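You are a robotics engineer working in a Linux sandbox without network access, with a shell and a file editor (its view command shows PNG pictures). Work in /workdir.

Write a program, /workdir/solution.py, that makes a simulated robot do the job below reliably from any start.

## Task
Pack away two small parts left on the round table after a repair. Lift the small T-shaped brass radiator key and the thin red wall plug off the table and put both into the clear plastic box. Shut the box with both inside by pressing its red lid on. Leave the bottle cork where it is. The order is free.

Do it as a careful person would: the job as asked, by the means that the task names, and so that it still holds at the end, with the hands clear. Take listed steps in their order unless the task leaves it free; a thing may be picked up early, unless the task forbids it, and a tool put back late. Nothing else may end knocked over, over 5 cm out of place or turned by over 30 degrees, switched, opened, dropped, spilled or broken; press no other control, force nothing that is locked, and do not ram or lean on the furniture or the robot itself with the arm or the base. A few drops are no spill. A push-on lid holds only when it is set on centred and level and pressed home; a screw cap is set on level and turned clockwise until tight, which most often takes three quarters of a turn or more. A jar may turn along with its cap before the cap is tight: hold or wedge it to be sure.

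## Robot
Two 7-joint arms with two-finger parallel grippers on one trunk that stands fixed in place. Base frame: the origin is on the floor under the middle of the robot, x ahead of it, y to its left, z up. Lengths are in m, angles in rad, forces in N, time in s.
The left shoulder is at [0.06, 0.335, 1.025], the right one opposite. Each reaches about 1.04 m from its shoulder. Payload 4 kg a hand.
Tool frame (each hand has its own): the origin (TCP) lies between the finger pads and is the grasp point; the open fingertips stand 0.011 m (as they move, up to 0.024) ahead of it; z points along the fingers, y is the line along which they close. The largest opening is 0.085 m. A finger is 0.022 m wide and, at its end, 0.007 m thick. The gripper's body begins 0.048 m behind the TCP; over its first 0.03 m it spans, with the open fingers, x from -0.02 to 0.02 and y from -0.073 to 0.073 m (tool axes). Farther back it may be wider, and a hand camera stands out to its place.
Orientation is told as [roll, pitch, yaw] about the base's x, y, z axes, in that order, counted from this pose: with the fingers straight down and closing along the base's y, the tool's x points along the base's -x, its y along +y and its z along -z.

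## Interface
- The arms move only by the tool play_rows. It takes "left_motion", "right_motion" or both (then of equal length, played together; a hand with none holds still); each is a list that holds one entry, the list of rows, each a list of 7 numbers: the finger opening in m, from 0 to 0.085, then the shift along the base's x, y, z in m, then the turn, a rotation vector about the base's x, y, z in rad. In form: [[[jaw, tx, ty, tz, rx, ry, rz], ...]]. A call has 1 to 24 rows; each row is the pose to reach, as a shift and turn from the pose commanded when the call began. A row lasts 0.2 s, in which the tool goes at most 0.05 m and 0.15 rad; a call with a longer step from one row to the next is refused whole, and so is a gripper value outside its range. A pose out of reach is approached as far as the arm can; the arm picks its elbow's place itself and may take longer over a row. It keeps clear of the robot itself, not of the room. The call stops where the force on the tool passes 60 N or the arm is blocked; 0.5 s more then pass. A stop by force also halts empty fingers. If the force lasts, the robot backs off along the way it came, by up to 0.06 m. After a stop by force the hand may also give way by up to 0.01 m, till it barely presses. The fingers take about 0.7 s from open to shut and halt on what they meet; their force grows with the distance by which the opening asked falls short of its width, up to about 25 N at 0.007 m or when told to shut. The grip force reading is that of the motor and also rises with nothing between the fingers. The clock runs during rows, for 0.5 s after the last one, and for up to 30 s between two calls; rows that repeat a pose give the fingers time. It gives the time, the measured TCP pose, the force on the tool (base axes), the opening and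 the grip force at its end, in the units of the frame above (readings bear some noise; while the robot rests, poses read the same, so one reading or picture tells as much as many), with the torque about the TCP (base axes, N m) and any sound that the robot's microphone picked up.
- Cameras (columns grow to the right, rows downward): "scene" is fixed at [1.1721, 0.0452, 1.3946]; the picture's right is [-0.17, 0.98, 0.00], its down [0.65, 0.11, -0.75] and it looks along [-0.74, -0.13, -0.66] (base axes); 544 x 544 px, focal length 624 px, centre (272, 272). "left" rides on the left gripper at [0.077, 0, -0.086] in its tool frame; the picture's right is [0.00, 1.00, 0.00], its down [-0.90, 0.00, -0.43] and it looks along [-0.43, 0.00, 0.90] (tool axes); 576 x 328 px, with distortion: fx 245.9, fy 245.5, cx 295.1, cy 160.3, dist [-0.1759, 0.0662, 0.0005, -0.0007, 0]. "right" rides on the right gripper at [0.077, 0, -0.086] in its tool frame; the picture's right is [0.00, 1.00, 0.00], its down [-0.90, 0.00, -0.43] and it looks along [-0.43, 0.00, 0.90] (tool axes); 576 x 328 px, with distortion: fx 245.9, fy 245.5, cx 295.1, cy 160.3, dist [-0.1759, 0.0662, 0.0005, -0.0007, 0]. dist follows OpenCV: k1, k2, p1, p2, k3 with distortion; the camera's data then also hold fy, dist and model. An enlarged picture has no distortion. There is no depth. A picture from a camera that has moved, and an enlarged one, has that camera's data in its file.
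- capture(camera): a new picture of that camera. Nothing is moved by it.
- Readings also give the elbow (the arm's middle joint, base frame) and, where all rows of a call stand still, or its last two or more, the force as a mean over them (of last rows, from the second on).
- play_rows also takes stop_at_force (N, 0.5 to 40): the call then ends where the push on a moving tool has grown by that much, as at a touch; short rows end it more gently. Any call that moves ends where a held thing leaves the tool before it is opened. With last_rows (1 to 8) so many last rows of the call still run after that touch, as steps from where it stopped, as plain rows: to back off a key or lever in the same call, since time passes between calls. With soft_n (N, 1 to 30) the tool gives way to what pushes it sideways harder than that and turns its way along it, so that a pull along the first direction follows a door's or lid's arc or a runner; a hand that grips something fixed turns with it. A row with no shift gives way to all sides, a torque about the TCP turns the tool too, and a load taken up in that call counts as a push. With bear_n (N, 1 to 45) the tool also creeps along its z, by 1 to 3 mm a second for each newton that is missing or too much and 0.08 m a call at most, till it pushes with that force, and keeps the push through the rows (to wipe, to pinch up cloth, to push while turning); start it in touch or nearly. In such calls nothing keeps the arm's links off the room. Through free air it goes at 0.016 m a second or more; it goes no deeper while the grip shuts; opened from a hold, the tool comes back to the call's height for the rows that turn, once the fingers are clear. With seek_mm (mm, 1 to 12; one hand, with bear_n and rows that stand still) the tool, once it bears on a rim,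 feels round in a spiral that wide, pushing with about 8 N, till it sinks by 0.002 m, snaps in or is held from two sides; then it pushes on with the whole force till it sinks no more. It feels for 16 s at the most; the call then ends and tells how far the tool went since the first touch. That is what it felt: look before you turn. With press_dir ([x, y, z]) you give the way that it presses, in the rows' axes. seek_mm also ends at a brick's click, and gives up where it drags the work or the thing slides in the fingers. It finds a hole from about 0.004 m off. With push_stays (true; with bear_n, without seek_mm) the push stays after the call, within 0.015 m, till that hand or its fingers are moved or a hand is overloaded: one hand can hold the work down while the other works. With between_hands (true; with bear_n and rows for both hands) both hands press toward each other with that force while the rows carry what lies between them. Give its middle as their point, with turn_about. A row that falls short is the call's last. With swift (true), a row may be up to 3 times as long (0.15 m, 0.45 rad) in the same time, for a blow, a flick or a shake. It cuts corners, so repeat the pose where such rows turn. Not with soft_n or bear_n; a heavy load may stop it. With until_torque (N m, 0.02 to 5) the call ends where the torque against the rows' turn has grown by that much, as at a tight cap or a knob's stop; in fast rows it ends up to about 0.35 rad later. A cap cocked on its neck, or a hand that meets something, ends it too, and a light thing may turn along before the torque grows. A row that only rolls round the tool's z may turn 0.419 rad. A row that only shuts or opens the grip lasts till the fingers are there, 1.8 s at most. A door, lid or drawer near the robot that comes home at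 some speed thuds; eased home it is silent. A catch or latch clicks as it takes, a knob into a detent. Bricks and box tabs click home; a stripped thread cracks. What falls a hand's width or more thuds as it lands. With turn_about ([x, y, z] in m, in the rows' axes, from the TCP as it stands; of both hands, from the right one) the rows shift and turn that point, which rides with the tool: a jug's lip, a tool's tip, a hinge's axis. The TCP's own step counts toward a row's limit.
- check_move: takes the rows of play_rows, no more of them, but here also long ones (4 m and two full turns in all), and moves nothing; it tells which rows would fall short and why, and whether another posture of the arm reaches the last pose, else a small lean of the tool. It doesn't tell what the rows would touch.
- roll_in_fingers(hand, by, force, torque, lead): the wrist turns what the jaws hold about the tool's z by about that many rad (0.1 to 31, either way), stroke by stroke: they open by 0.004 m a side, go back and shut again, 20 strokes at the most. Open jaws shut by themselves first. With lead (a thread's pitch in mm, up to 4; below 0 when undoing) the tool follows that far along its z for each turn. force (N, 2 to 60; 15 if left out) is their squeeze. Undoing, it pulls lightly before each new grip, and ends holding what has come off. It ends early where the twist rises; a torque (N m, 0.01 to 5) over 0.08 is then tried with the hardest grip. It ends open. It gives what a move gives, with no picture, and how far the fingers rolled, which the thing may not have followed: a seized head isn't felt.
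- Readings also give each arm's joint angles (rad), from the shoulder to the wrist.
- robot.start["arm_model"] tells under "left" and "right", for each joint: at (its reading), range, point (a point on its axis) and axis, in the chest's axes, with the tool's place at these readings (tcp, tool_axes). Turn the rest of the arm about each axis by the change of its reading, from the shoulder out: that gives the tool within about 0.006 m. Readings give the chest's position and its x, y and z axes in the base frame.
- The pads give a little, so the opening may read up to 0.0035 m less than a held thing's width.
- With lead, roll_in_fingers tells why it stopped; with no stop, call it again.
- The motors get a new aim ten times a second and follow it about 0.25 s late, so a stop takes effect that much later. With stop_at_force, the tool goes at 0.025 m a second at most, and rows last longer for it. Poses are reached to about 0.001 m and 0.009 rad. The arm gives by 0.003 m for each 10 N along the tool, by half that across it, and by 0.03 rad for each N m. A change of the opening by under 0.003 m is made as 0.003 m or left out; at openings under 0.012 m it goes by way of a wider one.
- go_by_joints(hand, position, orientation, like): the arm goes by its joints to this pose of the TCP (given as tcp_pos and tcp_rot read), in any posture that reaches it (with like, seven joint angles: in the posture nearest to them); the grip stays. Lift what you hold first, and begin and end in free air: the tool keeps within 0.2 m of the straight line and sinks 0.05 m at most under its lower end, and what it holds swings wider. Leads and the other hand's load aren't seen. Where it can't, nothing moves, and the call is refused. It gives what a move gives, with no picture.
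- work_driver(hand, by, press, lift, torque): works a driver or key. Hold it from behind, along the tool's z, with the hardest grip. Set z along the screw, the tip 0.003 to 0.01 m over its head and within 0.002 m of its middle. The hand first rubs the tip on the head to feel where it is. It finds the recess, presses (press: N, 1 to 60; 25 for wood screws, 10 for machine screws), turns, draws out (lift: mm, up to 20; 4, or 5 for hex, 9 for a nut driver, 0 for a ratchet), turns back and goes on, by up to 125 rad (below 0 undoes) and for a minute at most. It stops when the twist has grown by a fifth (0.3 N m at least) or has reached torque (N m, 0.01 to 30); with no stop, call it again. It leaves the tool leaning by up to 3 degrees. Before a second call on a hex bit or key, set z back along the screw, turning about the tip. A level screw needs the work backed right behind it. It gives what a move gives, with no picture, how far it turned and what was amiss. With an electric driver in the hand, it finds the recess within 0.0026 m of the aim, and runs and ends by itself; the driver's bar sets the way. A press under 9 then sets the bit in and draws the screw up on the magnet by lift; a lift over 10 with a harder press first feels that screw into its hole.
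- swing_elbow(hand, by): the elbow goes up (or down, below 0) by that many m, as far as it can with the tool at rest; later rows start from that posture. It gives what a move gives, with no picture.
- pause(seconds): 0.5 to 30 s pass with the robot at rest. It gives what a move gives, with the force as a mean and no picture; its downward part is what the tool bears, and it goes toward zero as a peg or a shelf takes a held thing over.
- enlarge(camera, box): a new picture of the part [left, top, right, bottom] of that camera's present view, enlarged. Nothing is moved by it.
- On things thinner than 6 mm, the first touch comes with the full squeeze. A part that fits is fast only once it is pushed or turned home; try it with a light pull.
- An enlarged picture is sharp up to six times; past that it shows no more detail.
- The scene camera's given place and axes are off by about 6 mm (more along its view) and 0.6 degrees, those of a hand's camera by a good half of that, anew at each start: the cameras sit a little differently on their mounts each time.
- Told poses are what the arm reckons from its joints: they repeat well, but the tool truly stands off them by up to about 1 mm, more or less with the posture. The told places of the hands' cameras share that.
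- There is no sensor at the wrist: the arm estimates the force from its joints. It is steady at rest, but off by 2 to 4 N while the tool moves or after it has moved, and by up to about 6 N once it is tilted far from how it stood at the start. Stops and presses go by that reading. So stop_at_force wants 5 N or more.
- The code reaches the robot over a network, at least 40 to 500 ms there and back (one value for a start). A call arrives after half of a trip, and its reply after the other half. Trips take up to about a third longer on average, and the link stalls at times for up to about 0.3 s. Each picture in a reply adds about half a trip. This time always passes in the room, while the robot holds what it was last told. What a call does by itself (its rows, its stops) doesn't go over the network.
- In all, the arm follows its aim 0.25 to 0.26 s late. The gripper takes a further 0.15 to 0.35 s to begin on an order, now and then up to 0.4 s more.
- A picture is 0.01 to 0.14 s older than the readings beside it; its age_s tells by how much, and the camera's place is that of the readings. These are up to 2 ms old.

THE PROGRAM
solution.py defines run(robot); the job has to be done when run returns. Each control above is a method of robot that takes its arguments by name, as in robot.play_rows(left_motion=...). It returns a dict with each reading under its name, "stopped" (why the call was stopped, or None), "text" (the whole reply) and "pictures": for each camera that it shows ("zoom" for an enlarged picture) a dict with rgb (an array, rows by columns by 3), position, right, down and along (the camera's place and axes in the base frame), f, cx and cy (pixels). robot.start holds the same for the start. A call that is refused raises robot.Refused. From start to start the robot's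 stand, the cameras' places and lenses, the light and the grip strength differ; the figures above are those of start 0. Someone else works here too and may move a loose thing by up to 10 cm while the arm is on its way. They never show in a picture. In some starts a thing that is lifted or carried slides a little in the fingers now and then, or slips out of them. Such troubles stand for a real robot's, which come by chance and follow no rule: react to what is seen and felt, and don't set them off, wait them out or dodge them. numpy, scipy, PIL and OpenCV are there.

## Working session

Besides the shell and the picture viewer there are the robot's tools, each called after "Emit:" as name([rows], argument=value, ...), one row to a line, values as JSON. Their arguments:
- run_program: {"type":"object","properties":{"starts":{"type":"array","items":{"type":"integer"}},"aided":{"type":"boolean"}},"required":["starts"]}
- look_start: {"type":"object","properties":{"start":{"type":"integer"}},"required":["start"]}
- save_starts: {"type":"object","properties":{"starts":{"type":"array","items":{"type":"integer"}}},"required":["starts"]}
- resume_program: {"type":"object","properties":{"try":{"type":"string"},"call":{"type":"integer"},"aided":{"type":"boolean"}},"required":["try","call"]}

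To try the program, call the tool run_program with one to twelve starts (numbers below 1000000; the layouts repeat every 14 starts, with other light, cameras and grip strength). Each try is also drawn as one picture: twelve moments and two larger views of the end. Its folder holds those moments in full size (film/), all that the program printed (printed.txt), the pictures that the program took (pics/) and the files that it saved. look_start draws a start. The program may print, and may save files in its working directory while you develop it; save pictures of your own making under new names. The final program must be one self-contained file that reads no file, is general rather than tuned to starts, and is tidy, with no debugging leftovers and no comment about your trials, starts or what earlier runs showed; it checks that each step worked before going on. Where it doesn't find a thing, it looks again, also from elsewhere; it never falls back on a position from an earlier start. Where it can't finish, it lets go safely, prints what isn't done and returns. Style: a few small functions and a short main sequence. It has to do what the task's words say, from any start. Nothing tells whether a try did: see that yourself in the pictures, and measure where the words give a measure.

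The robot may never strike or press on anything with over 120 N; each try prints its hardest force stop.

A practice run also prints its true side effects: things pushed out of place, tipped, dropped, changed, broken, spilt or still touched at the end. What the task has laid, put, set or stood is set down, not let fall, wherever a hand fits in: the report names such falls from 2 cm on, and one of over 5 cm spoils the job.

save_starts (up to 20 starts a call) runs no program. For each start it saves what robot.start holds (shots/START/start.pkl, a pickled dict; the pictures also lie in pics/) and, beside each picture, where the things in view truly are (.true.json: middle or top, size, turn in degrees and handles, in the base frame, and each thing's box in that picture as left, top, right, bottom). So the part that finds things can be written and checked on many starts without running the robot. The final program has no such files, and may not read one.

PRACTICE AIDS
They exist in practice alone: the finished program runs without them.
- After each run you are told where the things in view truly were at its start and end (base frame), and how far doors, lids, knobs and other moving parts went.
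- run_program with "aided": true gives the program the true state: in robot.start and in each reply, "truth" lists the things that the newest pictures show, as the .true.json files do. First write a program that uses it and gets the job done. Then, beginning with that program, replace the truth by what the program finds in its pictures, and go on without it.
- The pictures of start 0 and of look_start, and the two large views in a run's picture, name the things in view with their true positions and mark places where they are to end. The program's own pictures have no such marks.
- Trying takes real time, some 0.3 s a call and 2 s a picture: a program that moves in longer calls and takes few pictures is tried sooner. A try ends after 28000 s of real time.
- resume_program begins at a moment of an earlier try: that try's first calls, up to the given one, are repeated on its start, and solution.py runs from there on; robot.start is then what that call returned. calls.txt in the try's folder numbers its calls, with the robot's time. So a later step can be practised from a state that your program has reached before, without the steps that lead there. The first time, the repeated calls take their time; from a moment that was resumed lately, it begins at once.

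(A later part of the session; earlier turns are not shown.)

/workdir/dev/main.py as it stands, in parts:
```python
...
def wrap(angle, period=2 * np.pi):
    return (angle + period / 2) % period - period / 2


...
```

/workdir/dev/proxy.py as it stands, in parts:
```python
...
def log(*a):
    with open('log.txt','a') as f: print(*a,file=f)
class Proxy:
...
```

View /workdir/start0/pics/000_scene.png

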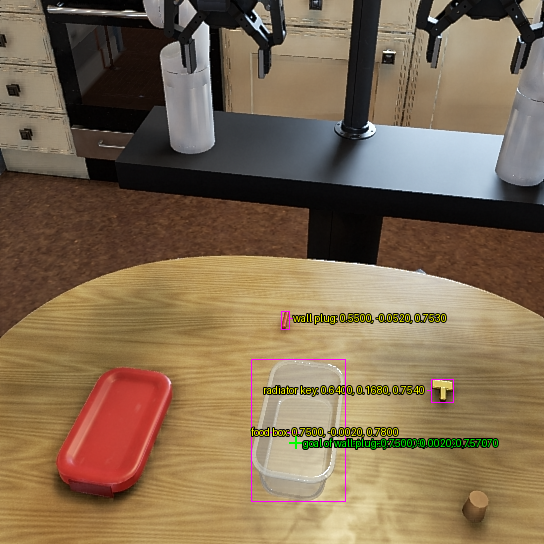

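```bash
cd /workdir && cat > dev/wrap.py <<'EOF'

_run = run
def run(robot):
    import time
    P = Proxy(robot)
    for name in ('survey','find_box','find_lid','check_box_stayed','pack','seize','release','withdraw','held_lid','seat','put_lid_on','press','approach'):
        def deco(f, name=name):
            def g(self, *a, **k):
                old = P.tag; P.tag = name; log('>>', name)
                try:
                    r = f(self, *a, **k)
                except Exception as e:
                    log('!!', name, repr(e)); raise
                finally:
                    P.tag = old
                def d(t): return f"{np.round(t.pos*1e3,1)} {np.round(np.degrees(Rotation.from_matrix(t.rot).as_euler('xyz')),1)} s{t.score:.2f}"
                if name in ('find_box',): log('   box', d(self.box), 'scene', d(self.box_in_scene))
                if name in ('find_lid','held_lid'): log('   lid', d(self.lid))
                return r
            return g
        setattr(Job, name, deco(getattr(Job, name)))
    _run(P)
    print('time', P.last['time_s'], 'calls', P.n)
EOF
cat > dev/mk.sh <<'EOF'
#!/bin/bash
cd /workdir; cat dev/main.py dev/proxy.py dev/wrap.py > solution.py; python -c "import solution" && echo ok
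EOF
chmod +x dev/mk.sh; dev/mk.sh
```

```text
ok
```

Emit:
run_program(starts=[0,1,2,3,4,5], aided=true)

```text
start 0: the program ran to its end; ended at 330 s after 220 calls; force stops 0; side effects: food box was pushed out of place; picture: runs/013_start0/film.png
truly, at the start (base frame, m): radiator key middle [0.64, 0.168, 0.754], turned 0.0 degrees; food box middle [0.75, -0.002, 0.78], turned 0.0 degrees; wall plug middle [0.55, -0.052, 0.753], turned 0.0 degrees
truly, at the end (base frame, m): radiator key middle [0.795, -0.23, 0.758], turned -90.0 degrees; food box middle [0.77, -0.22, 0.78], turned 0.0 degrees; wall plug middle [0.822, -0.225, 0.757], turned 89.0 degrees; lid middle [0.77, -0.22, 0.809], turned 0.0 degrees
Trying again: the lid lay askew and goes back on the table first.
Trying again: the lid lay askew and goes back on the table first.
Trying again: the lid lay askew and goes back on the table first.
Trying again: the lid lay askew and goes back on the table first.
Trying again: the lid lay askew and goes back on the table first.
Not done: the box is not shut.
time 329.8 calls 220

start 1: the program ran to its end; ended at 218 s after 119 calls; force stops 0; side effects: none; picture: runs/013_start1/film.png
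truly, at the start (base frame, m): radiator key middle [0.59, 0.218, 0.754], turned 0.0 degrees; food box middle [0.7, 0.048, 0.78], turned 0.0 degrees; wall plug middle [0.5, -0.002, 0.753], turned 0.0 degrees
truly, at the end (base frame, m): radiator key middle [0.688, 0.05, 0.758], turned -90.0 degrees; food box middle [0.689, 0.057, 0.78], turned 0.0 degrees; wall plug middle [0.715, 0.054, 0.757], turned -90.0 degrees; cork middle [0.75, 0.248, 0.764], turned 0.0 degrees; lid middle [0.689, 0.057, 0.809], turned 0.0 degrees
Trying again: the wall plug has moved.
Both parts are in the box and its lid is on.
time 218.2 calls 119

start 2: the program ran to its end; ended at 298 s after 198 calls; force stops 0; side effects: none; picture: runs/013_start2/film.png
truly, at the start (base frame, m): radiator key middle [0.64, 0.268, 0.754], turned 0.0 degrees; food box middle [0.75, 0.098, 0.78], turned 0.0 degrees; wall plug middle [0.55, 0.048, 0.753], turned 0.0 degrees
truly, at the end (base frame, m): radiator key middle [0.721, 0.129, 0.758], turned -90.0 degrees; food box middle [0.718, 0.136, 0.78], turned 0.0 degrees; wall plug middle [0.754, 0.133, 0.757], turned -89.0 degrees; lid middle [0.718, 0.136, 0.809], turned 0.0 degrees; cork middle [0.8, 0.298, 0.764], turned 0.0 degrees
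Trying again: the lid lay askew and goes back on the table first.
Trying again: the lid did not go over the rim.
Trying again: the lid did not go over the rim.
Both parts are in the box and its lid is on.
time 298.2 calls 198

start 3: the program ran to its end; ended at 349 s after 215 calls; force stops 0; side effects: food box was pushed out of place; picture: runs/013_start3/film.png
truly, at the start (base frame, m): radiator key middle [0.64, 0.168, 0.754], turned 0.0 degrees; food box middle [0.75, -0.002, 0.78], turned 0.0 degrees; wall plug middle [0.55, -0.052, 0.753], turned 0.0 degrees; lid middle [0.769, -0.22, 0.763], turned 0.0 degrees
truly, at the end (base frame, m): radiator key middle [0.794, -0.224, 0.758], turned -90.0 degrees; food box middle [0.771, -0.222, 0.78], turned 0.0 degrees; wall plug middle [0.816, -0.237, 0.757], turned 80.0 degrees; lid middle [0.771, -0.222, 0.809], turned 0.0 degrees; cork middle [0.8, 0.198, 0.764], turned 0.0 degrees
Trying again: the lid lay askew and goes back on the table first.
Trying again: the lid lay askew and goes back on the table first.
Trying again: the lid lay askew and goes back on the table first.
Trying again: the lid lay askew and goes back on the table first.
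Trying again: the lid lay askew and goes back on the table first.
Trying again: the lid lay askew and goes back on the table first.
Not done: the box is not shut.
time 348.7 calls 215

start 4: the program ran to its end; ended at 218 s after 118 calls; force stops 0; side effects: none; picture: runs/013_start4/film.png
truly, at the start (base frame, m): radiator key middle [0.59, 0.218, 0.754], turned 0.0 degrees; food box middle [0.7, 0.048, 0.78], turned 0.0 degrees; wall plug middle [0.5, -0.002, 0.753], turned 0.0 degrees; lid middle [0.719, -0.17, 0.763], turned 0.0 degrees
truly, at the end (base frame, m): radiator key middle [0.69, 0.051, 0.758], turned -90.0 degrees; food box middle [0.688, 0.059, 0.78], turned 0.0 degrees; wall plug middle [0.724, 0.064, 0.757], turned 91.0 degrees; cork middle [0.75, 0.248, 0.764], turned 0.0 degrees; lid middle [0.688, 0.059, 0.809], turned 0.0 degrees
Trying again: the wall plug has moved.
Both parts are in the box and its lid is on.
time 218.4 calls 118

start 5: the program ran to its end; ended at 464 s after 240 calls; force stops 0; side effects: none; picture: runs/013_start5/film.png
truly, at the start (base frame, m): radiator key middle [0.64, 0.268, 0.754], turned 0.0 degrees; food box middle [0.75, 0.098, 0.78], turned 0.0 degrees; wall plug middle [0.55, 0.048, 0.753], turned 0.0 degrees; lid middle [0.769, -0.12, 0.763], turned 0.0 degrees
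truly, at the end (base frame, m): radiator key middle [0.744, 0.123, 0.758], turned -91.0 degrees; food box middle [0.729, 0.125, 0.78], turned -1.0 degrees; wall plug middle [0.764, 0.126, 0.757], turned -95.0 degrees; cork middle [0.8, 0.298, 0.764], turned 0.0 degrees
Trying again: the hand was stopped.
Trying again: the fingers are empty.
Trying again: the lid lay askew and goes back on the table first.
Trying again: the lid lay askew and goes back on the table first.
Trying again: the fingers are empty.
Trying again: the lid lay askew and goes back on the table first.
Not done: the box is not shut.
time 464.1 calls 240
```

```bash
cd /workdir && cut -c1-260 runs/013_start0/log.txt | sed -n 1,260p | awk 'NR>100'
```

```text
#77 capture scene find_box 
   box [750.8  -3.1 745.6] [0.  0.  0.2] s1.30 scene [741.8   2.9 745.6] [0. 0. 0.] s1.27
#78 130.9 r [0.7066,-0.0243,0.9406] [-0.003,0.292,-2.691] F[1.7,0.2,2.3] w0.0852  
#79 capture right pack 
#80 132.4 r [0.7572,-0.0251,0.9401] [-0.005,0.286,-2.724] F[0.0,-0.4,0.6] w0.0852  
#81 capture right pack 
>> find_lid
#82 134.6 r [0.7263,-0.2302,0.9419] [-0.002,0.298,-2.99] F[1.8,1.7,0.7] w0.0852  
#83 capture right find_lid 
   lid [ 774.9 -223.1  757.4] [-0.3 -2.7  0. ] s2.14
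>> put_lid_on
>> find_box
#84 136.8 r [0.6722,-0.0022,0.93] [0.002,0.445,-3.138] F[1.3,1.0,1.0] w0.0852  
#85 capture right find_box 
#86 capture scene find_box 
   box [750.   -5.3 746.9] [0. 0. 0.] s1.31 scene [744.    3.7 746.9] [0. 0. 0.] s1.26
>> approach
#87 140.0 r [0.7637,-0.2654,0.8623] [0.005,0.496,-3.135] F[0.1,1.6,2.2] w0.0304  
#88 142.8 r [0.7642,-0.265,0.8064] [0.007,0.497,3.138] F[0.9,1.1,3.3] w0.0304  
#89 capture right approach 
>> seize
#90 144.9 r [0.7658,-0.2651,0.7937] [0.005,0.499,3.138] F[0.5,-0.2,3.7] w0.0304 lid[0.77,-0.22,0.764]y0t4 ['stopped in row 7 (right hand): TOUCH, as far along as t']
#91 146.3 r [0.7645,-0.265,0.7946] [0.004,0.501,-3.136] F[-0.1,0.3,5.6] w0.012 lid[0.769,-0.222,0.764]y0t3 
#92 147.9 r [0.7648,-0.266,0.8134] [0.007,0.499,-3.136] F[0.6,1.0,0.0] w0.012 lid[0.769,-0.223,0.782]y0t3 
#93 149.1 r [0.7644,-0.2653,0.862] [0.007,0.497,-3.138] F[2.4,0.7,-0.3] w0.012 lid[0.769,-0.222,0.831]y0t3 
>> held_lid
#94 capture right held_lid 
   lid [ 774.8 -224.2  825.6] [-1.1 -3.4 -0.1] s1.13
>> check_box_stayed
#95 capture scene check_box_stayed 
#96 150.3 r [0.7644,-0.2653,0.8769] [0.007,0.499,-3.138] F[1.8,0.9,-0.4] w0.012 lid[0.769,-0.222,0.846]y0t3 
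#97 153.3 r [0.7421,-0.0475,0.8761] [-0.014,0.436,3.138] F[2.0,0.3,1.4] w0.012 lid[0.745,-0.004,0.845]y0t2 
>> held_lid
#98 capture right held_lid lid[0.745,-0.004,0.846]y0t1
   lid [749.5  -5.1 840.7] [-0.9  0.1 -0.1] s1.19
>> seat
#99 154.7 r [0.7488,-0.0566,0.8696] [-0.138,0.391,3.089] F[1.3,0.3,1.6] w0.012 lid[0.75,-0.01,0.844]y0t8 
#100 156.5 r [0.7491,-0.0569,0.8486] [-0.138,0.401,3.087] F[0.6,0.7,1.9] w0.012 lid[0.751,-0.01,0.823]y0t8 
#101 161.9 r [0.7358,-0.0366,0.8414] [-0.032,0.444,3.131] F[0.1,-1.1,7.0] w0.012 box[0.738,0.007,0.781]y0t1 lid[0.739,0.007,0.811]y0t2 key[0.763,0.0,0.759]y-90t1 plug[0.789,0.004,0.758]y89t90 
>> held_lid
#102 capture right held_lid 
   lid [743.5   5.9 806.4] [-0.5 -0.2 -0.2] s1.15
>> release
#103 163.9 r [0.7358,-0.0368,0.8412] [-0.029,0.443,3.133] F[0.8,-0.1,2.9] w0.022 box[0.738,0.01,0.78]y0t0 lid[0.739,0.01,0.811]y0t0 key[0.763,0.002,0.758]y-90t0 plug[0.789,0.006,0.757]y89t90 
#104 165.5 r [0.7354,-0.0355,0.8568] [-0.037,0.435,3.13] F[0.0,1.1,0.8] w0.022 box[0.738,0.011,0.78]y-1t0 lid[0.737,0.011,0.811]y-1t0 key[0.762,0.003,0.758]y-91t0 plug[0.789,0.006,0.757]y88t90 
>> withdraw
#105 166.7 r [0.7346,-0.0356,0.8822] [-0.037,0.435,3.13] F[0.9,0.9,0.8] w0.022  
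>> find_lid
#106 168.5 r [0.6995,-0.0152,0.9405] [0.002,0.284,-2.672] F[0.3,-0.5,-0.2] w0.0852  
#107 capture right find_lid 
   lid [743.3  10.2 803.6] [-3.6 -0.2 -0.8] s1.98
>> put_lid_on
>> approach
#108 170.6 r [0.7333,-0.0297,0.8789] [0.066,0.459,-3.13] F[0.3,0.5,0.2] w0.03  
#109 172.2 r [0.7338,-0.0301,0.8562] [0.068,0.452,-3.126] F[-0.3,0.8,0.6] w0.03  
#110 capture right approach 
>> seize
#111 174.2 r [0.7334,-0.0295,0.8422] [0.066,0.452,-3.128] F[0.4,0.6,2.4] w0.03 lid[0.738,0.011,0.811]y-1t0 ['stopped in row 6 (right hand): TOUCH, as far along as t']
#112 175.8 r [0.7337,-0.0304,0.8427] [0.078,0.454,-3.123] F[0.7,1.1,2.2] w0.012 box[0.738,0.011,0.78]y0t0 lid[0.738,0.011,0.811]y0t0 key[0.763,0.003,0.758]y-91t0 plug[0.789,0.007,0.758]y88t90 
#113 177.4 r [0.7331,-0.0301,0.8623] [0.077,0.454,-3.123] F[-0.3,0.1,0.9] w0.012 box[0.737,0.011,0.78]y0t0 lid[0.737,0.011,0.83]y0t0 key[0.762,0.003,0.758]y-91t0 plug[0.788,0.007,0.757]y88t90 
>> held_lid
#114 capture right held_lid 
   lid [742.4   9.3 824.8] [-1.5 -0.2 -0.6] s1.11
!! put_lid_on Setback('the lid lay askew and goes back on the table first')
>> withdraw
#115 178.4 r [0.7324,-0.031,0.8809] [0.077,0.45,-3.122] F[1.1,0.1,0.5] w0.012 lid[0.736,0.01,0.849]y0t0 
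#116 180.7 r [0.7653,-0.2623,0.8819] [0.047,0.496,-3.126] F[1.1,0.8,1.0] w0.012 lid[0.77,-0.22,0.851]y0t3 
#117 186.3 r [0.7654,-0.2638,0.7947] [0.058,0.499,-3.121] F[0.3,0.8,2.0] w0.012 lid[0.771,-0.222,0.764]y0t4 ['stopped in row 24 (right hand): TOUCH, as far along as ']
>> release
#118 187.7 r [0.7645,-0.2641,0.7949] [0.056,0.499,-3.121] F[0.6,0.4,2.6] w0.022 lid[0.77,-0.218,0.764]y0t3 
#119 189.3 r [0.7646,-0.2637,0.8146] [0.058,0.499,-3.121] F[1.8,-0.2,0.6] w0.022 lid[0.77,-0.218,0.763]y-1t3 
#120 190.9 r [0.7645,-0.2638,0.8823] [0.056,0.499,-3.121] F[0.4,0.5,1.6] w0.022  
>> find_lid
#121 192.9 r [0.6992,-0.0103,0.9416] [0.004,0.29,-2.674] F[1.7,0.2,0.3] w0.0852  
#122 capture right find_lid 
#123 194.9 r [0.7282,-0.2288,0.9427] [-0.009,0.291,-2.979] F[0.5,1.6,0.3] w0.0852  
#124 capture right find_lid 
   lid [ 775.3 -221.3  757.4] [ 0.2 -2.8 -0.4] s2.16
>> put_lid_on
>> find_box
#125 197.0 r [0.6714,-0.0056,0.9314] [0.01,0.447,3.136] F[1.0,-0.2,1.9] w0.0852  
#126 capture right find_box 
#127 capture scene find_box 
   box [742.6   8.3 746.1] [ 0.   0.  -0.5] s1.31 scene [733.6  17.3 746.1] [0. 0. 0.] s1.27
>> approach
#128 200.9 r [0.7639,-0.2617,0.8611] [-0.014,0.502,3.133] F[1.2,1.2,1.0] w0.0304  
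#129 204.4 r [0.7643,-0.2647,0.8076] [-0.004,0.503,3.136] F[2.2,0.2,0.6] w0.0304  
#130 capture right approach 
>> seize
#131 206.4 r [0.7647,-0.2635,0.7939] [-0.005,0.501,3.129] F[2.1,0.2,3.7] w0.0304  ['stopped in row 6 (right hand): TOUCH, as far along as t']
#132 207.8 r [0.7649,-0.2636,0.7948] [-0.007,0.501,3.129] F[1.9,1.0,5.2] w0.012 lid[0.77,-0.22,0.764]y-1t3 
#133 209.6 r [0.7651,-0.2633,0.8135] [-0.005,0.501,3.13] F[2.7,0.8,1.5] w0.012 lid[0.771,-0.22,0.782]y-1t3 
#134 210.8 r [0.7647,-0.2637,0.8606] [-0.003,0.5,3.13] F[2.7,1.2,-1.0] w0.012 lid[0.77,-0.22,0.829]y-1t3 
>> held_lid
#135 capture right held_lid lid[0.771,-0.22,0.829]y-1t3
   lid [ 775.9 -221.8  824.5] [-1.6 -3.6 -0.8] s1.14
>> check_box_stayed
#136 capture scene check_box_stayed 
#137 212.0 r [0.7649,-0.2639,0.8761] [-0.002,0.494,3.131] F[2.0,1.1,0.5] w0.012 lid[0.77,-0.221,0.845]y-1t3 
#138 215.0 r [0.7333,-0.034,0.8752] [-0.026,0.443,3.121] F[0.2,0.4,0.3] w0.012 lid[0.737,0.01,0.845]y-1t1 
>> held_lid
#139 capture right held_lid lid[0.737,0.01,0.845]y0t2
   lid [741.8   8.6 840.4] [-0.7 -0.2 -0.6] s1.11
>> seat
#140 216.3 r [0.7407,-0.0434,0.8682] [-0.152,0.393,3.079] F[0.9,0.2,0.8] w0.012 lid[0.743,0.004,0.843]y0t8 
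#141 218.1 r [0.7408,-0.0431,0.8471] [-0.15,0.393,3.07] F[1.2,1.4,2.4] w0.012 lid[0.743,0.004,0.821]y0t8 
#142 223.9 r [0.7274,-0.0234,0.8422] [-0.032,0.447,3.121] F[0.2,-1.7,3.2] w0.012 box[0.731,0.02,0.781]y0t1 lid[0.731,0.02,0.812]y0t1 key[0.757,0.012,0.758]y-91t1 plug[0.783,0.016,0.758]y88t90 ['stopped in row 24 (right hand): TOUCH, as far along as ']
>> held_lid
#143 capture right held_lid 
   lid [736.   19.1 807. ] [-1.  -0.4 -0.8] s1.08
>> release
#144 225.5 r [0.7267,-0.0239,0.8412] [-0.042,0.445,3.116] F[0.9,-0.7,3.3] w0.022 box[0.731,0.024,0.78]y-1t0 lid[0.731,0.025,0.811]y-1t0 key[0.756,0.016,0.758]y-91t0 plug[0.782,0.02,0.757]y88t90 
#145 227.1 r [0.727,-0.0242,0.8605] [-0.042,0.445,3.116] F[1.2,0.2,0.2] w0.022 lid[0.73,0.025,0.811]y-1t0 
>> withdraw
#146 228.2 r [0.7266,-0.0241,0.8813] [-0.042,0.445,3.116] F[1.2,1.3,0.5] w0.022  
>> find_lid
#147 230.2 r [0.6932,-0.0024,0.942] [0.002,0.286,-2.653] F[1.5,0.7,1.0] w0.0852  
#148 capture right find_lid 
   lid [736.1  23.9 803.8] [-2.4 -0.2 -1. ] s2.01
>> press
>> approach
#149 231.9 r [0.7298,0.0212,0.8746] [0.002,0.251,-2.655] F[1.2,1.6,2.3] w0.0  
#150 233.3 r [0.7312,0.0213,0.8545] [0.002,0.251,-2.655] F[2.8,0.8,2.9] w0.0  
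#151 capture right approach 
#152 235.4 r [0.7318,0.0207,0.8411] [0.004,0.251,-2.655] F[2.0,0.4,3.1] w0.0 lid[0.731,0.024,0.811]y-1t0 ['stopped in row 7 (right hand): TOUCH, as far along as t']
#153 238.0 r [0.7323,0.0213,0.8395] [0.003,0.262,-2.655] F[-3.3,-2.1,19.5] w0.0 box[0.731,0.025,0.78]y-1t0 lid[0.731,0.025,0.809]y-1t0 key[0.757,0.017,0.758]y-91t0 plug[0.783,0.02,0.757]y88t90 ['heard: snap']
#154 239.4 r [0.7307,0.0213,0.9022] [0.002,0.251,-2.655] F[1.8,-0.7,-0.3] w0.0 box[0.73,0.024,0.78]y-1t0 lid[0.73,0.024,0.809]y-1t0 key[0.756,0.016,0.758]y-91t0 plug[0.782,0.02,0.757]y88t90 
#155 240.3 r [0.7307,0.021,0.9205] [0.002,0.253,-2.655] F[0.1,-0.1,1.7] w0.0  
>> withdraw
>> find_lid
#156 241.4 r [0.6931,0.0014,0.9418] [-0.002,0.287,-2.65] F[0.2,0.0,2.2] w0.0836  
#157 capture right find_lid 
   lid [736.3  23.5 802.1] [-2.2 -0.1 -0.5] s1.97
>> put_lid_on
>> approach
#158 243.7 r [0.7271,-0.0175,0.8751] [0.038,0.45,-3.138] F[1.1,0.8,1.2] w0.0304  
#159 245.2 r [0.7255,-0.0175,0.8529] [0.049,0.45,-3.123] F[0.8,1.0,0.7] w0.0304  
#160 capture right approach 
>> seize
#161 247.4 r [0.7265,-0.0166,0.8408] [0.044,0.457,-3.131] F[0.8,1.5,2.9] w0.0304 box[0.731,0.025,0.78]y-1t0 lid[0.731,0.025,0.809]y-1t0 plug[0.783,0.02,0.757]y88t90 ['stopped in row 7 (right hand): TOUCH, as far along as t']
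#162 248.8 r [0.7262,-0.0159,0.8412] [0.042,0.457,-3.131] F[1.2,2.9,3.0] w0.012 box[0.731,0.026,0.78]y-1t0 lid[0.731,0.026,0.81]y-1t0 key[0.756,0.018,0.758]y-91t0 plug[0.783,0.022,0.758]y88t90 
#163 250.4 r [0.7264,-0.0171,0.86] [0.045,0.456,-3.131] F[1.9,1.3,-0.6] w0.012 box[0.731,0.025,0.799]y-1t0 lid[0.731,0.025,0.828]y-1t0 key[0.757,0.017,0.777]y-91t0 plug[0.783,0.02,0.776]y88t90 
>> held_lid
#164 capture right held_lid box[0.732,0.025,0.799]y-1t0 lid[0.732,0.025,0.828]y-1t0 key[0.757,0.017,0.776]y-91t0 plug[0.783,0.021,0.776]y88t90
   lid [736.3  23.2 822.9] [-2.1 -0.3 -1.3] s1.19
!! put_lid_on Setback('the lid lay askew and goes back on the table first')
>> withdraw
#165 251.6 r [0.7262,-0.0169,0.8812] [0.045,0.456,-3.131] F[2.1,1.3,-0.7] w0.012 box[0.731,0.025,0.82]y-1t0 lid[0.731,0.025,0.849]y-1t0 key[0.756,0.017,0.798]y-91t0 plug[0.783,0.021,0.797]y88t90 
#166 254.8 r [0.7644,-0.2627,0.8806] [-0.001,0.501,-3.134] F[2.3,1.4,0.3] w0.012 box[0.771,-0.218,0.822]y0t4 lid[0.77,-0.219,0.851]y0t4 key[0.798,-0.225,0.8]y-90t4 plug[0.824,-0.221,0.801]y89t88 
#167 258.0 r [0.7654,-0.2617,0.8408] [-0.003,0.51,-3.135] F[1.4,2.1,3.0] w0.012 box[0.771,-0.217,0.781]y0t2 lid[0.771,-0.218,0.811]y0t2 key[0.796,-0.225,0.759]y-90t2 plug[0.822,-0.22,0.759]y89t90 ['stopped in row 13 (right hand): TOUCH, as far along as ']
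>> release
#168 260.2 r [0.7645,-0.2629,0.841] [-0.003,0.501,-3.133] F[1.4,2.3,1.3] w0.022 box[0.77,-0.219,0.78]y0t0 lid[0.77,-0.219,0.809]y0t0 key[0.795,-0.227,0.758]y-90t0 plug[0.821,-0.223,0.757]y89t90 
#169 261.8 r [0.7637,-0.2631,0.8608] [-0.003,0.501,-3.133] F[0.8,1.3,0.1] w0.022  
#170 262.8 r [0.7634,-0.2633,0.8807] [-0.003,0.501,3.141] F[1.6,1.4,0.5] w0.022  
>> find_lid
#171 265.1 r [0.6934,0.0015,0.9418] [0.005,0.29,-2.646] F[1.3,1.1,0.5] w0.0852  
#172 capture right find_lid 
#173 267.9 r [0.7832,-0.3198,0.942] [-0.004,0.29,-3.123] F[0.8,0.0,1.7] w0.0852  
#174 capture right find_lid 
#175 269.6 r [0.7249,-0.2284,0.9411] [0.009,0.293,-2.986] F[0.4,-0.5,1.3] w0.0852  
```

View /workdir/runs/013_start0/film.png

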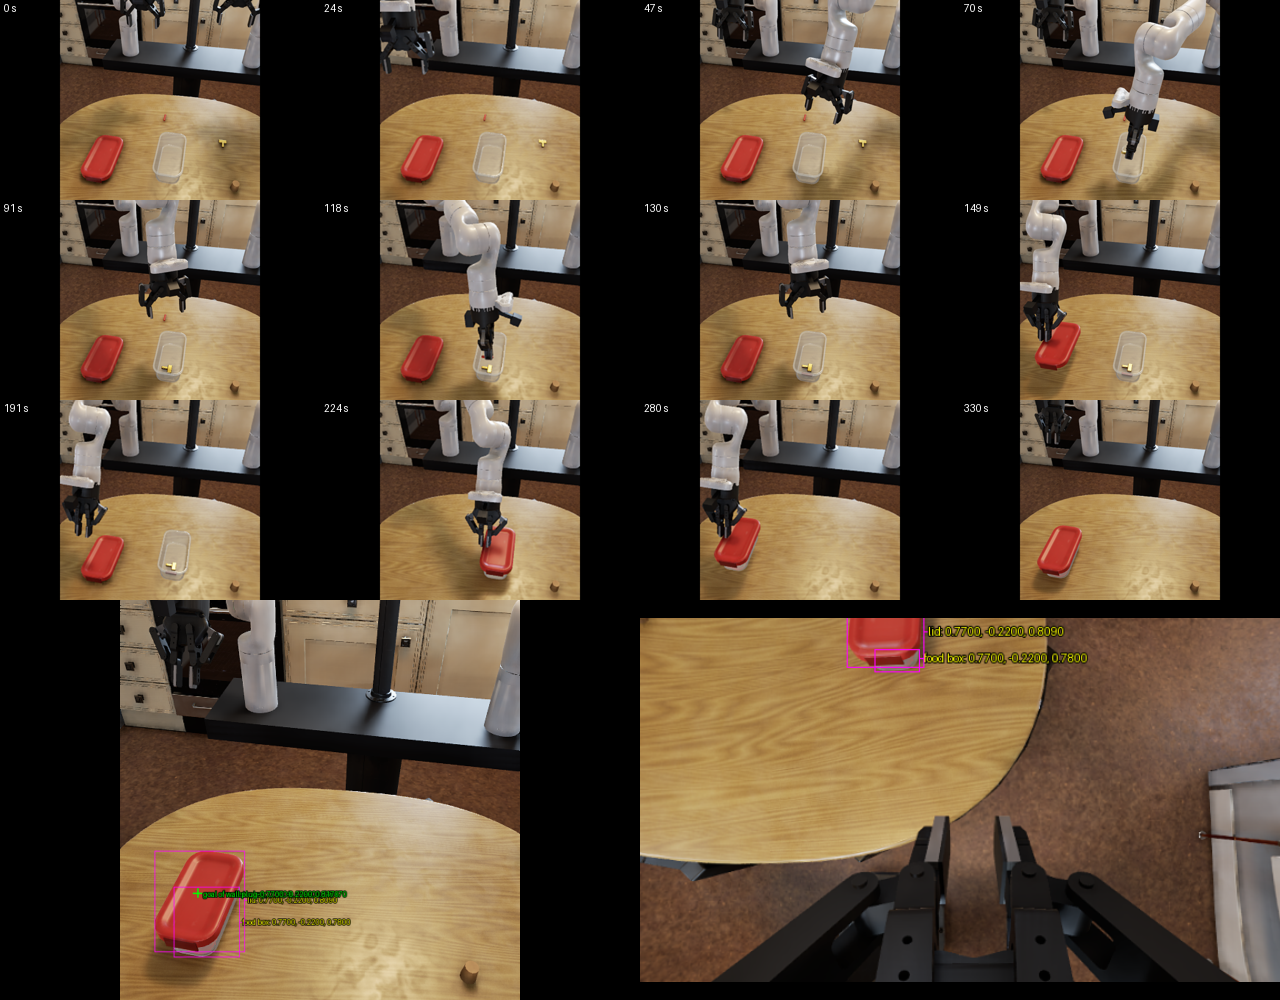

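```bash
cd /workdir && f(){ cut -c1-230 $1/log.txt | grep -v -e 'capture' -e '>> withdraw' -e '>> approach' | sed -e 's/ key\[[^ ]*//; s/ plug\[[^ ]*//; s/stopped in row/row/; s/(right hand): TOUCH.*//' ; }; f runs/013_start2 | awk '/>> put_lid_on/{p=1} p' | grep -A5 -e '>> seat' -e '>> press' -e '>> find_lid' | cut -c1-200 | head -90
```

```text
>> seat
#85 129.5 r [0.7426,0.0459,0.8677] [-0.121,0.384,3.105] F[-0.2,1.3,-0.6] w0.0119 lid[0.752,0.092,0.842]y0t8 
#86 131.3 r [0.7439,0.0431,0.8462] [-0.119,0.384,3.105] F[1.0,-0.3,0.8] w0.0119 lid[0.753,0.089,0.82]y0t8 
#87 136.7 r [0.7285,0.0649,0.8416] [0.0,0.435,-3.133] F[-0.3,1.6,2.4] w0.0119 box[0.739,0.108,0.781]y0t1 lid[0.739,0.108,0.811]y0t1 ['row 24 
>> held_lid
   lid [737.7 107.5 799.5] [-0.7 -0.6 -0.2] s1.42
--
>> find_lid
#92 142.5 r [0.6978,0.0799,0.9331] [-0.002,0.289,-2.557] F[0.2,-0.9,-0.9] w0.0853  
   lid [737.6 107.2 796.6] [-2.6  0.3  0.1] s1.77
>> put_lid_on
#94 144.8 r [0.7274,0.0665,0.87] [0.045,0.447,-3.126] F[-0.3,1.4,0.8] w0.0304  
#95 146.2 r [0.7293,0.0668,0.8492] [0.054,0.447,-3.112] F[-0.8,2.5,2.0] w0.0304  
--
>> find_lid
#107 165.5 r [0.6965,0.0806,0.9332] [0.002,0.289,-2.562] F[0.0,0.3,-0.1] w0.0853  
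#109 167.5 r [0.7352,-0.1466,0.9323] [-0.002,0.291,-2.871] F[-1.4,0.4,-0.3] w0.0853  
   lid [ 766.6 -120.2  750.3] [-0.1 -2.3  0.2] s1.95
>> put_lid_on
>> find_box
--
>> seat
#126 187.0 r [0.7383,0.0561,0.8682] [-0.124,0.384,3.096] F[-1.2,1.2,-0.2] w0.0119 lid[0.746,0.103,0.842]y0t7 
#127 188.8 r [0.7385,0.0556,0.8472] [-0.122,0.391,3.107] F[0.9,1.1,0.6] w0.0119 lid[0.746,0.102,0.821]y1t7 
#128 191.2 r [0.731,0.066,0.8472] [-0.12,0.389,3.098] F[-0.1,1.4,2.6] w0.0119 box[0.734,0.115,0.78]y0t0 lid[0.739,0.112,0.821]y0t7 ['row 9 
>> held_lid
   lid [737.1 112.9 808.7] [ 5.3  2.6 -0.2] s1.38
--
>> find_lid
#136 205.3 r [0.7197,-0.1346,0.9329] [-0.002,0.293,-2.845] F[1.8,0.4,-0.5] w0.0853  
   lid [ 766.8 -118.5  750.6] [-1.2 -2.9 -0.2] s2.14
>> put_lid_on
>> find_box
#138 207.7 r [0.66,0.108,0.9217] [0.004,0.452,-3.14] F[0.3,0.2,1.4] w0.0853  
--
>> seat
#153 225.1 r [0.7313,0.0626,0.8681] [-0.114,0.389,3.11] F[0.0,1.2,1.1] w0.0119 lid[0.74,0.109,0.842]y1t8 
#154 226.9 r [0.7321,0.0627,0.847] [-0.114,0.389,3.11] F[1.0,0.0,3.3] w0.0119 lid[0.741,0.109,0.821]y1t8 
#155 231.8 r [0.7172,0.0827,0.8466] [-0.005,0.431,-3.14] F[2.0,2.3,1.9] w0.0119 box[0.725,0.127,0.78]y-1t0 lid[0.727,0.126,0.815]y0t5 ['row 22 
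>> held_lid
   lid [725.5 125.5 802.4] [ 1.1  4.1 -0.1] s1.35
--
>> find_lid
#163 246.3 r [0.7198,-0.1344,0.9319] [-0.005,0.288,-2.845] F[0.5,1.0,0.4] w0.0853  
   lid [ 765.3 -118.   750.5] [-1.2 -2.7  0. ] s2.12
>> put_lid_on
>> find_box
#165 249.5 r [0.6546,0.1137,0.9227] [0.003,0.448,3.138] F[-0.9,0.2,1.0] w0.0853  
--
>> seat
#180 268.9 r [0.7224,0.072,0.8679] [-0.101,0.391,3.107] F[0.5,-0.6,-0.4] w0.0119 lid[0.732,0.118,0.841]y0t7 
#181 270.7 r [0.7227,0.0716,0.8466] [-0.099,0.393,3.107] F[2.0,0.9,2.1] w0.0119 lid[0.732,0.118,0.82]y0t7 
#182 275.9 r [0.7086,0.0933,0.8423] [0.007,0.438,-3.14] F[-0.6,-0.5,4.1] w0.0119 box[0.719,0.136,0.78]y0t0 lid[0.719,0.137,0.812]y0t2 ['row 23 (right hand): TOU
>> held_lid
   lid [717.7 135.7 799.1] [ 0.7  0.7 -0.2] s1.33
--
>> find_lid
#187 281.8 r [0.6785,0.1063,0.9326] [0.003,0.289,-2.517] F[1.3,1.5,0.1] w0.0853  
   lid [717.3 134.8 796.4] [-2.2  0.3  0.1] s1.77
>> press
#189 284.2 r [0.71,0.1293,0.8675] [-0.005,0.405,-2.52] F[0.1,-1.6,-0.1] w0.0  
#190 285.8 r [0.7097,0.1293,0.8453] [0.002,0.4,-2.517] F[1.6,1.3,1.5] w0.0  
#192 287.4 r [0.7101,0.1297,0.841] [0.002,0.4,-2.517] F[2.4,-0.6,1.4] w0.0 box[0.719,0.137,0.78]y0t0 ['row 4 
#193 289.9 r [0.7108,0.1304,0.8394] [0.004,0.412,-2.517] F[-5.9,-3.3,20.0] w0.0 box[0.72,0.138,0.78]y0t0 lid[0.72,0.138,0.809]y0t0 ['heard: snap']
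#194 291.5 r [0.7093,0.1298,0.9006] [0.002,0.4,-2.517] F[1.7,1.4,-0.1] w0.0 box[0.718,0.136,0.78]y0t0 lid[0.718,0.136,0.809]y0t0 
--
>> find_lid
#196 293.9 r [0.6774,0.1062,0.9324] [0.0,0.295,-2.525] F[1.4,-0.2,-0.1] w0.0847  
   lid [716.1 134.6 795.3] [-2.3  0.2 -0.1] s1.77
#198 298.2 r [0.4621,-0.3354,1.0247] [0.0,0.497,-3.137] F[1.0,1.4,1.1] w0.0847  
```

```bash
cd /workdir && cut -c1-250 runs/013_start5/log.txt | head -120 | sed -e 's/stopped in row/row/; s/(right hand): TOUCH.*//; s/(left hand): TOUCH.*//' 
```

```text
>> survey
#1 5.7 l [0.4593,0.3275,1.031] [-0.193,0.384,2.655] F[3.3,-2.8,-0.5] w0.0852 cork[0.8,0.298,0.764]y0t0 box[0.75,0.098,0.78]y0t0 lid[0.769,-0.12,0.763]y0t3 key[0.64,0.268,0.754]y0t0 plug[0.55,0.048,0.753]y0t0 
#2 7.6 l [0.4599,0.3356,1.0242] [-0.002,0.501,3.14] F[1.2,-2.4,0.8] w0.0852  
#3 13.3 r [0.4593,-0.2953,1.0307] [0.221,0.354,-2.565] F[-0.6,1.8,-0.3] w0.0852  
#4 15.2 r [0.4612,-0.3352,1.0246] [-0.002,0.499,-3.14] F[-1.8,1.4,-0.2] w0.0852  
>> find_lid
#5 17.9 l [0.5575,0.0351,1.0543] [-0.002,0.286,2.604] F[1.7,-1.8,0.6] w0.0852  
#6 capture left find_lid 
#7 22.1 l [0.4603,0.3353,1.0253] [0.0,0.504,3.14] F[1.9,-2.1,-0.8] w0.0852  
#8 24.6 r [0.6416,-0.0933,1.0548] [0.0,0.284,-2.747] F[-1.0,-1.4,0.2] w0.0852  
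#9 capture right find_lid 
#10 27.0 r [0.7227,-0.1381,1.0546] [-0.002,0.292,-2.849] F[-1.7,1.5,0.1] w0.0852  
#11 capture right find_lid 
   lid [ 770.1 -122.2  760.7] [ 3.1 -2.3 -0.2] s2.08
>> pack
>> find_box
#12 31.0 r [0.4609,-0.3344,1.0256] [0.007,0.502,3.138] F[0.1,0.2,0.1] w0.0852  
#13 34.5 l [0.5575,0.0375,0.9432] [0.0,0.291,2.599] F[1.7,-1.8,1.4] w0.0852  
#14 capture left find_box 
#15 36.7 l [0.4885,0.0632,0.9437] [0.0,0.292,2.583] F[2.2,-0.4,0.6] w0.0852  
#16 capture left find_box 
#17 41.0 l [0.461,0.333,1.0239] [0.002,0.494,3.133] F[2.3,1.4,1.5] w0.0852  
#18 43.5 r [0.5507,-0.2769,0.9441] [-0.005,0.29,-3.027] F[-2.0,0.7,-0.3] w0.0852  
#19 capture right find_box 
#20 46.2 r [0.4612,-0.3349,1.024] [-0.005,0.501,3.14] F[-1.2,0.8,-0.4] w0.0852  
#21 48.7 l [0.5506,0.277,0.9433] [-0.002,0.293,3.025] F[1.4,-1.3,0.5] w0.0852  
#22 capture left find_box 
#23 51.0 l [0.4854,0.26,0.9443] [-0.002,0.295,2.964] F[2.0,-2.8,0.3] w0.0852  
#24 capture left find_box 
#25 54.7 l [0.7555,0.0292,0.942] [0.0,0.279,2.73] F[2.2,-3.0,-0.6] w0.0852  
#26 capture left find_box 
#27 57.2 l [0.704,0.1172,0.9438] [0.001,0.299,2.812] F[1.4,-1.0,1.7] w0.0852  
#28 capture left find_box 
#29 capture scene find_box 
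   box [751.8 100.7 751.9] [ 0.   0.  -0.1] s1.25 scene [757.8  91.7 751.9] [0. 0. 0.] s1.29
#30 60.9 l [0.5579,0.0354,0.9479] [0.0,0.286,2.6] F[1.4,-1.3,1.5] w0.0852  
#31 capture left pack 
#32 64.8 l [0.5889,0.2804,0.9472] [0.005,0.286,3.037] F[0.3,-1.2,-0.7] w0.0852  
#33 capture left pack 
>> approach
#34 68.4 l [0.6333,0.2691,0.8663] [-0.003,0.004,3.14] F[2.6,0.7,0.7] w0.0492  
#35 72.1 l [0.6338,0.2712,0.7986] [-0.003,0.004,3.14] F[2.5,-2.0,-1.2] w0.0492  
#36 capture left approach 
>> seize
#37 75.7 l [0.6334,0.2704,0.7711] [0.0,-0.004,3.141] F[1.2,-1.9,1.1] w0.0492  ['row 10 
#38 77.4 l [0.6344,0.2713,0.7739] [0.0,0.002,-3.14] F[1.4,-0.4,3.8] w0.0281 key[0.64,0.27,0.754]y0t0 
#39 79.4 l [0.6335,0.2704,0.791] [0.002,-0.002,-3.141] F[2.7,-0.7,-0.1] w0.0281 key[0.639,0.27,0.771]y0t0 
#40 81.1 l [0.6332,0.2705,0.8674] [0.002,0.0,-3.141] F[2.4,-0.4,-1.2] w0.0281 key[0.638,0.27,0.848]y0t0 
#41 83.7 l [0.7042,0.1766,0.8661] [-0.04,0.063,2.269] F[2.4,-1.5,1.5] w0.0 key[0.696,0.192,0.754]y-38t0 ['heard: thud', 'row 8 (left hand): the held thing left the tool; the commanded pose is now the measured one']
!! pack Setback('the hand was stopped')
>> withdraw
#42 85.0 l [0.7038,0.1768,0.8866] [-0.04,0.065,2.271] F[0.6,-0.5,0.7] w0.0  
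>> pack
>> find_box
#43 87.1 l [0.705,0.1158,0.9478] [-0.002,0.284,2.812] F[1.4,-4.6,-1.1] w0.0852  
#44 capture left find_box 
#45 capture scene find_box 
   box [751.8 100.7 751.9] [ 0.  0. -0.] s1.25 scene [757.8  91.7 751.9] [0. 0. 0.] s1.29
#46 90.8 l [0.5851,0.2768,0.9474] [0.007,0.297,3.028] F[0.3,-2.9,0.1] w0.0852  
#47 capture left pack 
#48 93.9 l [0.6421,0.2081,0.9471] [-0.007,0.279,2.929] F[1.9,-0.7,2.0] w0.0852  
#49 capture left pack 
>> approach
#50 97.7 l [0.6905,0.198,0.8671] [0.005,0.005,2.445] F[0.6,-3.8,0.8] w0.0504  
#51 101.4 l [0.6918,0.1992,0.7978] [-0.002,0.005,2.442] F[0.7,-2.0,0.8] w0.0504  
#52 capture left approach 
>> seize
#53 104.9 l [0.6923,0.199,0.7711] [-0.004,-0.002,2.442] F[1.4,-1.7,2.5] w0.0504  ['row 10 
#54 106.8 l [0.6915,0.1976,0.7738] [-0.002,0.002,2.44] F[0.2,-4.1,8.9] w0.0281 key[0.696,0.192,0.754]y-41t0 
#55 108.7 l [0.6917,0.1988,0.7913] [-0.003,0.002,2.44] F[0.6,-1.1,-0.3] w0.0281 key[0.697,0.193,0.772]y-41t0 
#56 110.5 l [0.691,0.1986,0.8667] [-0.003,0.0,2.44] F[0.9,-2.3,-2.4] w0.0281 key[0.696,0.193,0.847]y-41t0 
#57 113.1 l [0.7606,0.1008,0.8662] [-0.14,0.044,1.569] F[-0.3,-1.7,0.4] w0.0281 key[0.763,0.092,0.847]y-91t8 
>> check_box_stayed
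#58 capture scene check_box_stayed key[0.763,0.092,0.848]y-91t8
#59 117.3 l [0.7605,0.1017,0.8018] [-0.143,0.052,1.571] F[0.7,-2.6,2.2] w0.0281 key[0.763,0.093,0.783]y-91t9 
#60 120.0 l [0.761,0.1011,0.7804] [-0.143,0.052,1.571] F[-0.1,-3.0,2.0] w0.0281 key[0.763,0.092,0.761]y-91t9 ['row 9 
>> release
#61 121.8 l [0.761,0.1012,0.7805] [-0.143,0.052,1.571] F[0.3,-2.7,1.1] w0.0379 box[0.749,0.098,0.78]y0t0 key[0.765,0.092,0.758]y-89t0 
#62 123.8 l [0.7602,0.1013,0.8002] [-0.143,0.052,1.571] F[0.8,1.2,-0.9] w0.0379  
>> withdraw
#63 125.7 l [0.7604,0.1011,0.8865] [-0.141,0.049,1.566] F[2.4,-0.8,1.1] w0.0379  
>> pack
>> find_box
#64 128.8 l [0.7055,0.1171,0.9479] [0.002,0.293,2.815] F[2.1,-1.9,1.8] w0.0852  
#65 capture left find_box 
#66 capture scene find_box 
   box [751.2 100.7 751.9] [ 0.  0. -0.] s1.25 scene [760.2  91.7 751.9] [0. 0. 0.] s1.29
#67 131.5 l [0.7048,0.1165,0.9468] [-0.007,0.286,2.81] F[1.1,-1.2,1.8] w0.0852  
#68 capture left pack 
>> pack
>> find_box
#69 134.2 l [0.7052,0.1168,0.9469] [0.0,0.291,2.822] F[1.7,-0.3,1.2] w0.0852  
#70 capture left find_box 
#71 capture scene find_box 
   box [751.2 100.7 751.9] [ 0.  0. -0.] s1.25 scene [760.2  91.7 751.9] [0. 0. 0.] s1.29
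#72 138.5 l [0.5585,0.0357,0.9484] [0.004,0.291,2.599] F[-0.2,-1.0,1.1] w0.0852  
#73 capture left pack 
#74 141.4 l [0.5074,0.0755,0.9478] [0.004,0.292,2.614] F[3.5,-1.5,0.4] w0.0852  
#75 capture left pack 
>> approach
#76 144.7 l [0.5503,0.0499,0.8669] [-0.005,-0.002,-3.136] F[0.4,-1.1,1.8] w0.03  
#77 148.4 l [0.5505,0.0515,0.7973] [-0.002,-0.007,3.135] F[0.4,-1.1,2.1] w0.03  
#78 capture left approach 
>> seize
#79 151.7 l [0.5508,0.0499,0.7736] [0.002,0.004,-3.138] F[0.0,-1.6,2.8] w0.03  ['row 9 
#80 153.6 l [0.5504,0.0508,0.7743] [0.002,0.005,-3.138] F[1.4,-1.4,3.4] w0.0067 plug[0.55,0.05,0.754]y0t0 
#81 155.6 l [0.5505,0.0508,0.7937] [0.002,0.005,-3.138] F[1.1,-0.9,-0.4] w0.0067 plug[0.55,0.05,0.773]y0t0 
#82 157.3 l [0.5498,0.0506,0.8667] [0.002,0.004,-3.138] F[0.5,-2.1,0.5] w0.0067 plug[0.549,0.05,0.846]y0t0 
#83 161.0 l [0.78,0.1016,0.8664] [-0.19,0.066,1.566] F[1.7,-2.3,-0.3] w0.0067 plug[0.784,0.099,0.846]y-90t12 
>> check_box_stayed
#84 capture scene check_box_stayed plug[0.784,0.099,0.847]y-90t12
#85 165.3 l [0.7789,0.1014,0.8017] [-0.191,0.065,1.56] F[2.9,-0.5,1.9] w0.0067 plug[0.783,0.099,0.781]y-91t11 
#86 167.9 l [0.7808,0.101,0.7848] [-0.194,0.065,1.56] F[1.8,-0.8,1.8] w0.0067 key[0.767,0.092,0.758]y-89t0 plug[0.785,0.099,0.763]y-91t12 ['row 8 
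>> release
#87 169.7 l [0.7796,0.1015,0.7859] [-0.19,0.058,1.56] F[2.2,0.0,2.8] w0.0168 key[0.764,0.092,0.758]y-89t0 plug[0.783,0.1,0.757]y-94t0 
#88 171.6 l [0.7794,0.1013,0.8042] [-0.189,0.058,1.56] F[1.6,0.3,-0.1] w0.0168 key[0.763,0.091,0.758]y-89t0 
>> withdraw
#89 173.5 l [0.7791,0.1007,0.8876] [-0.189,0.058,1.56] F[2.3,-1.4,0.0] w0.0168  
>> pack
>> find_box
```

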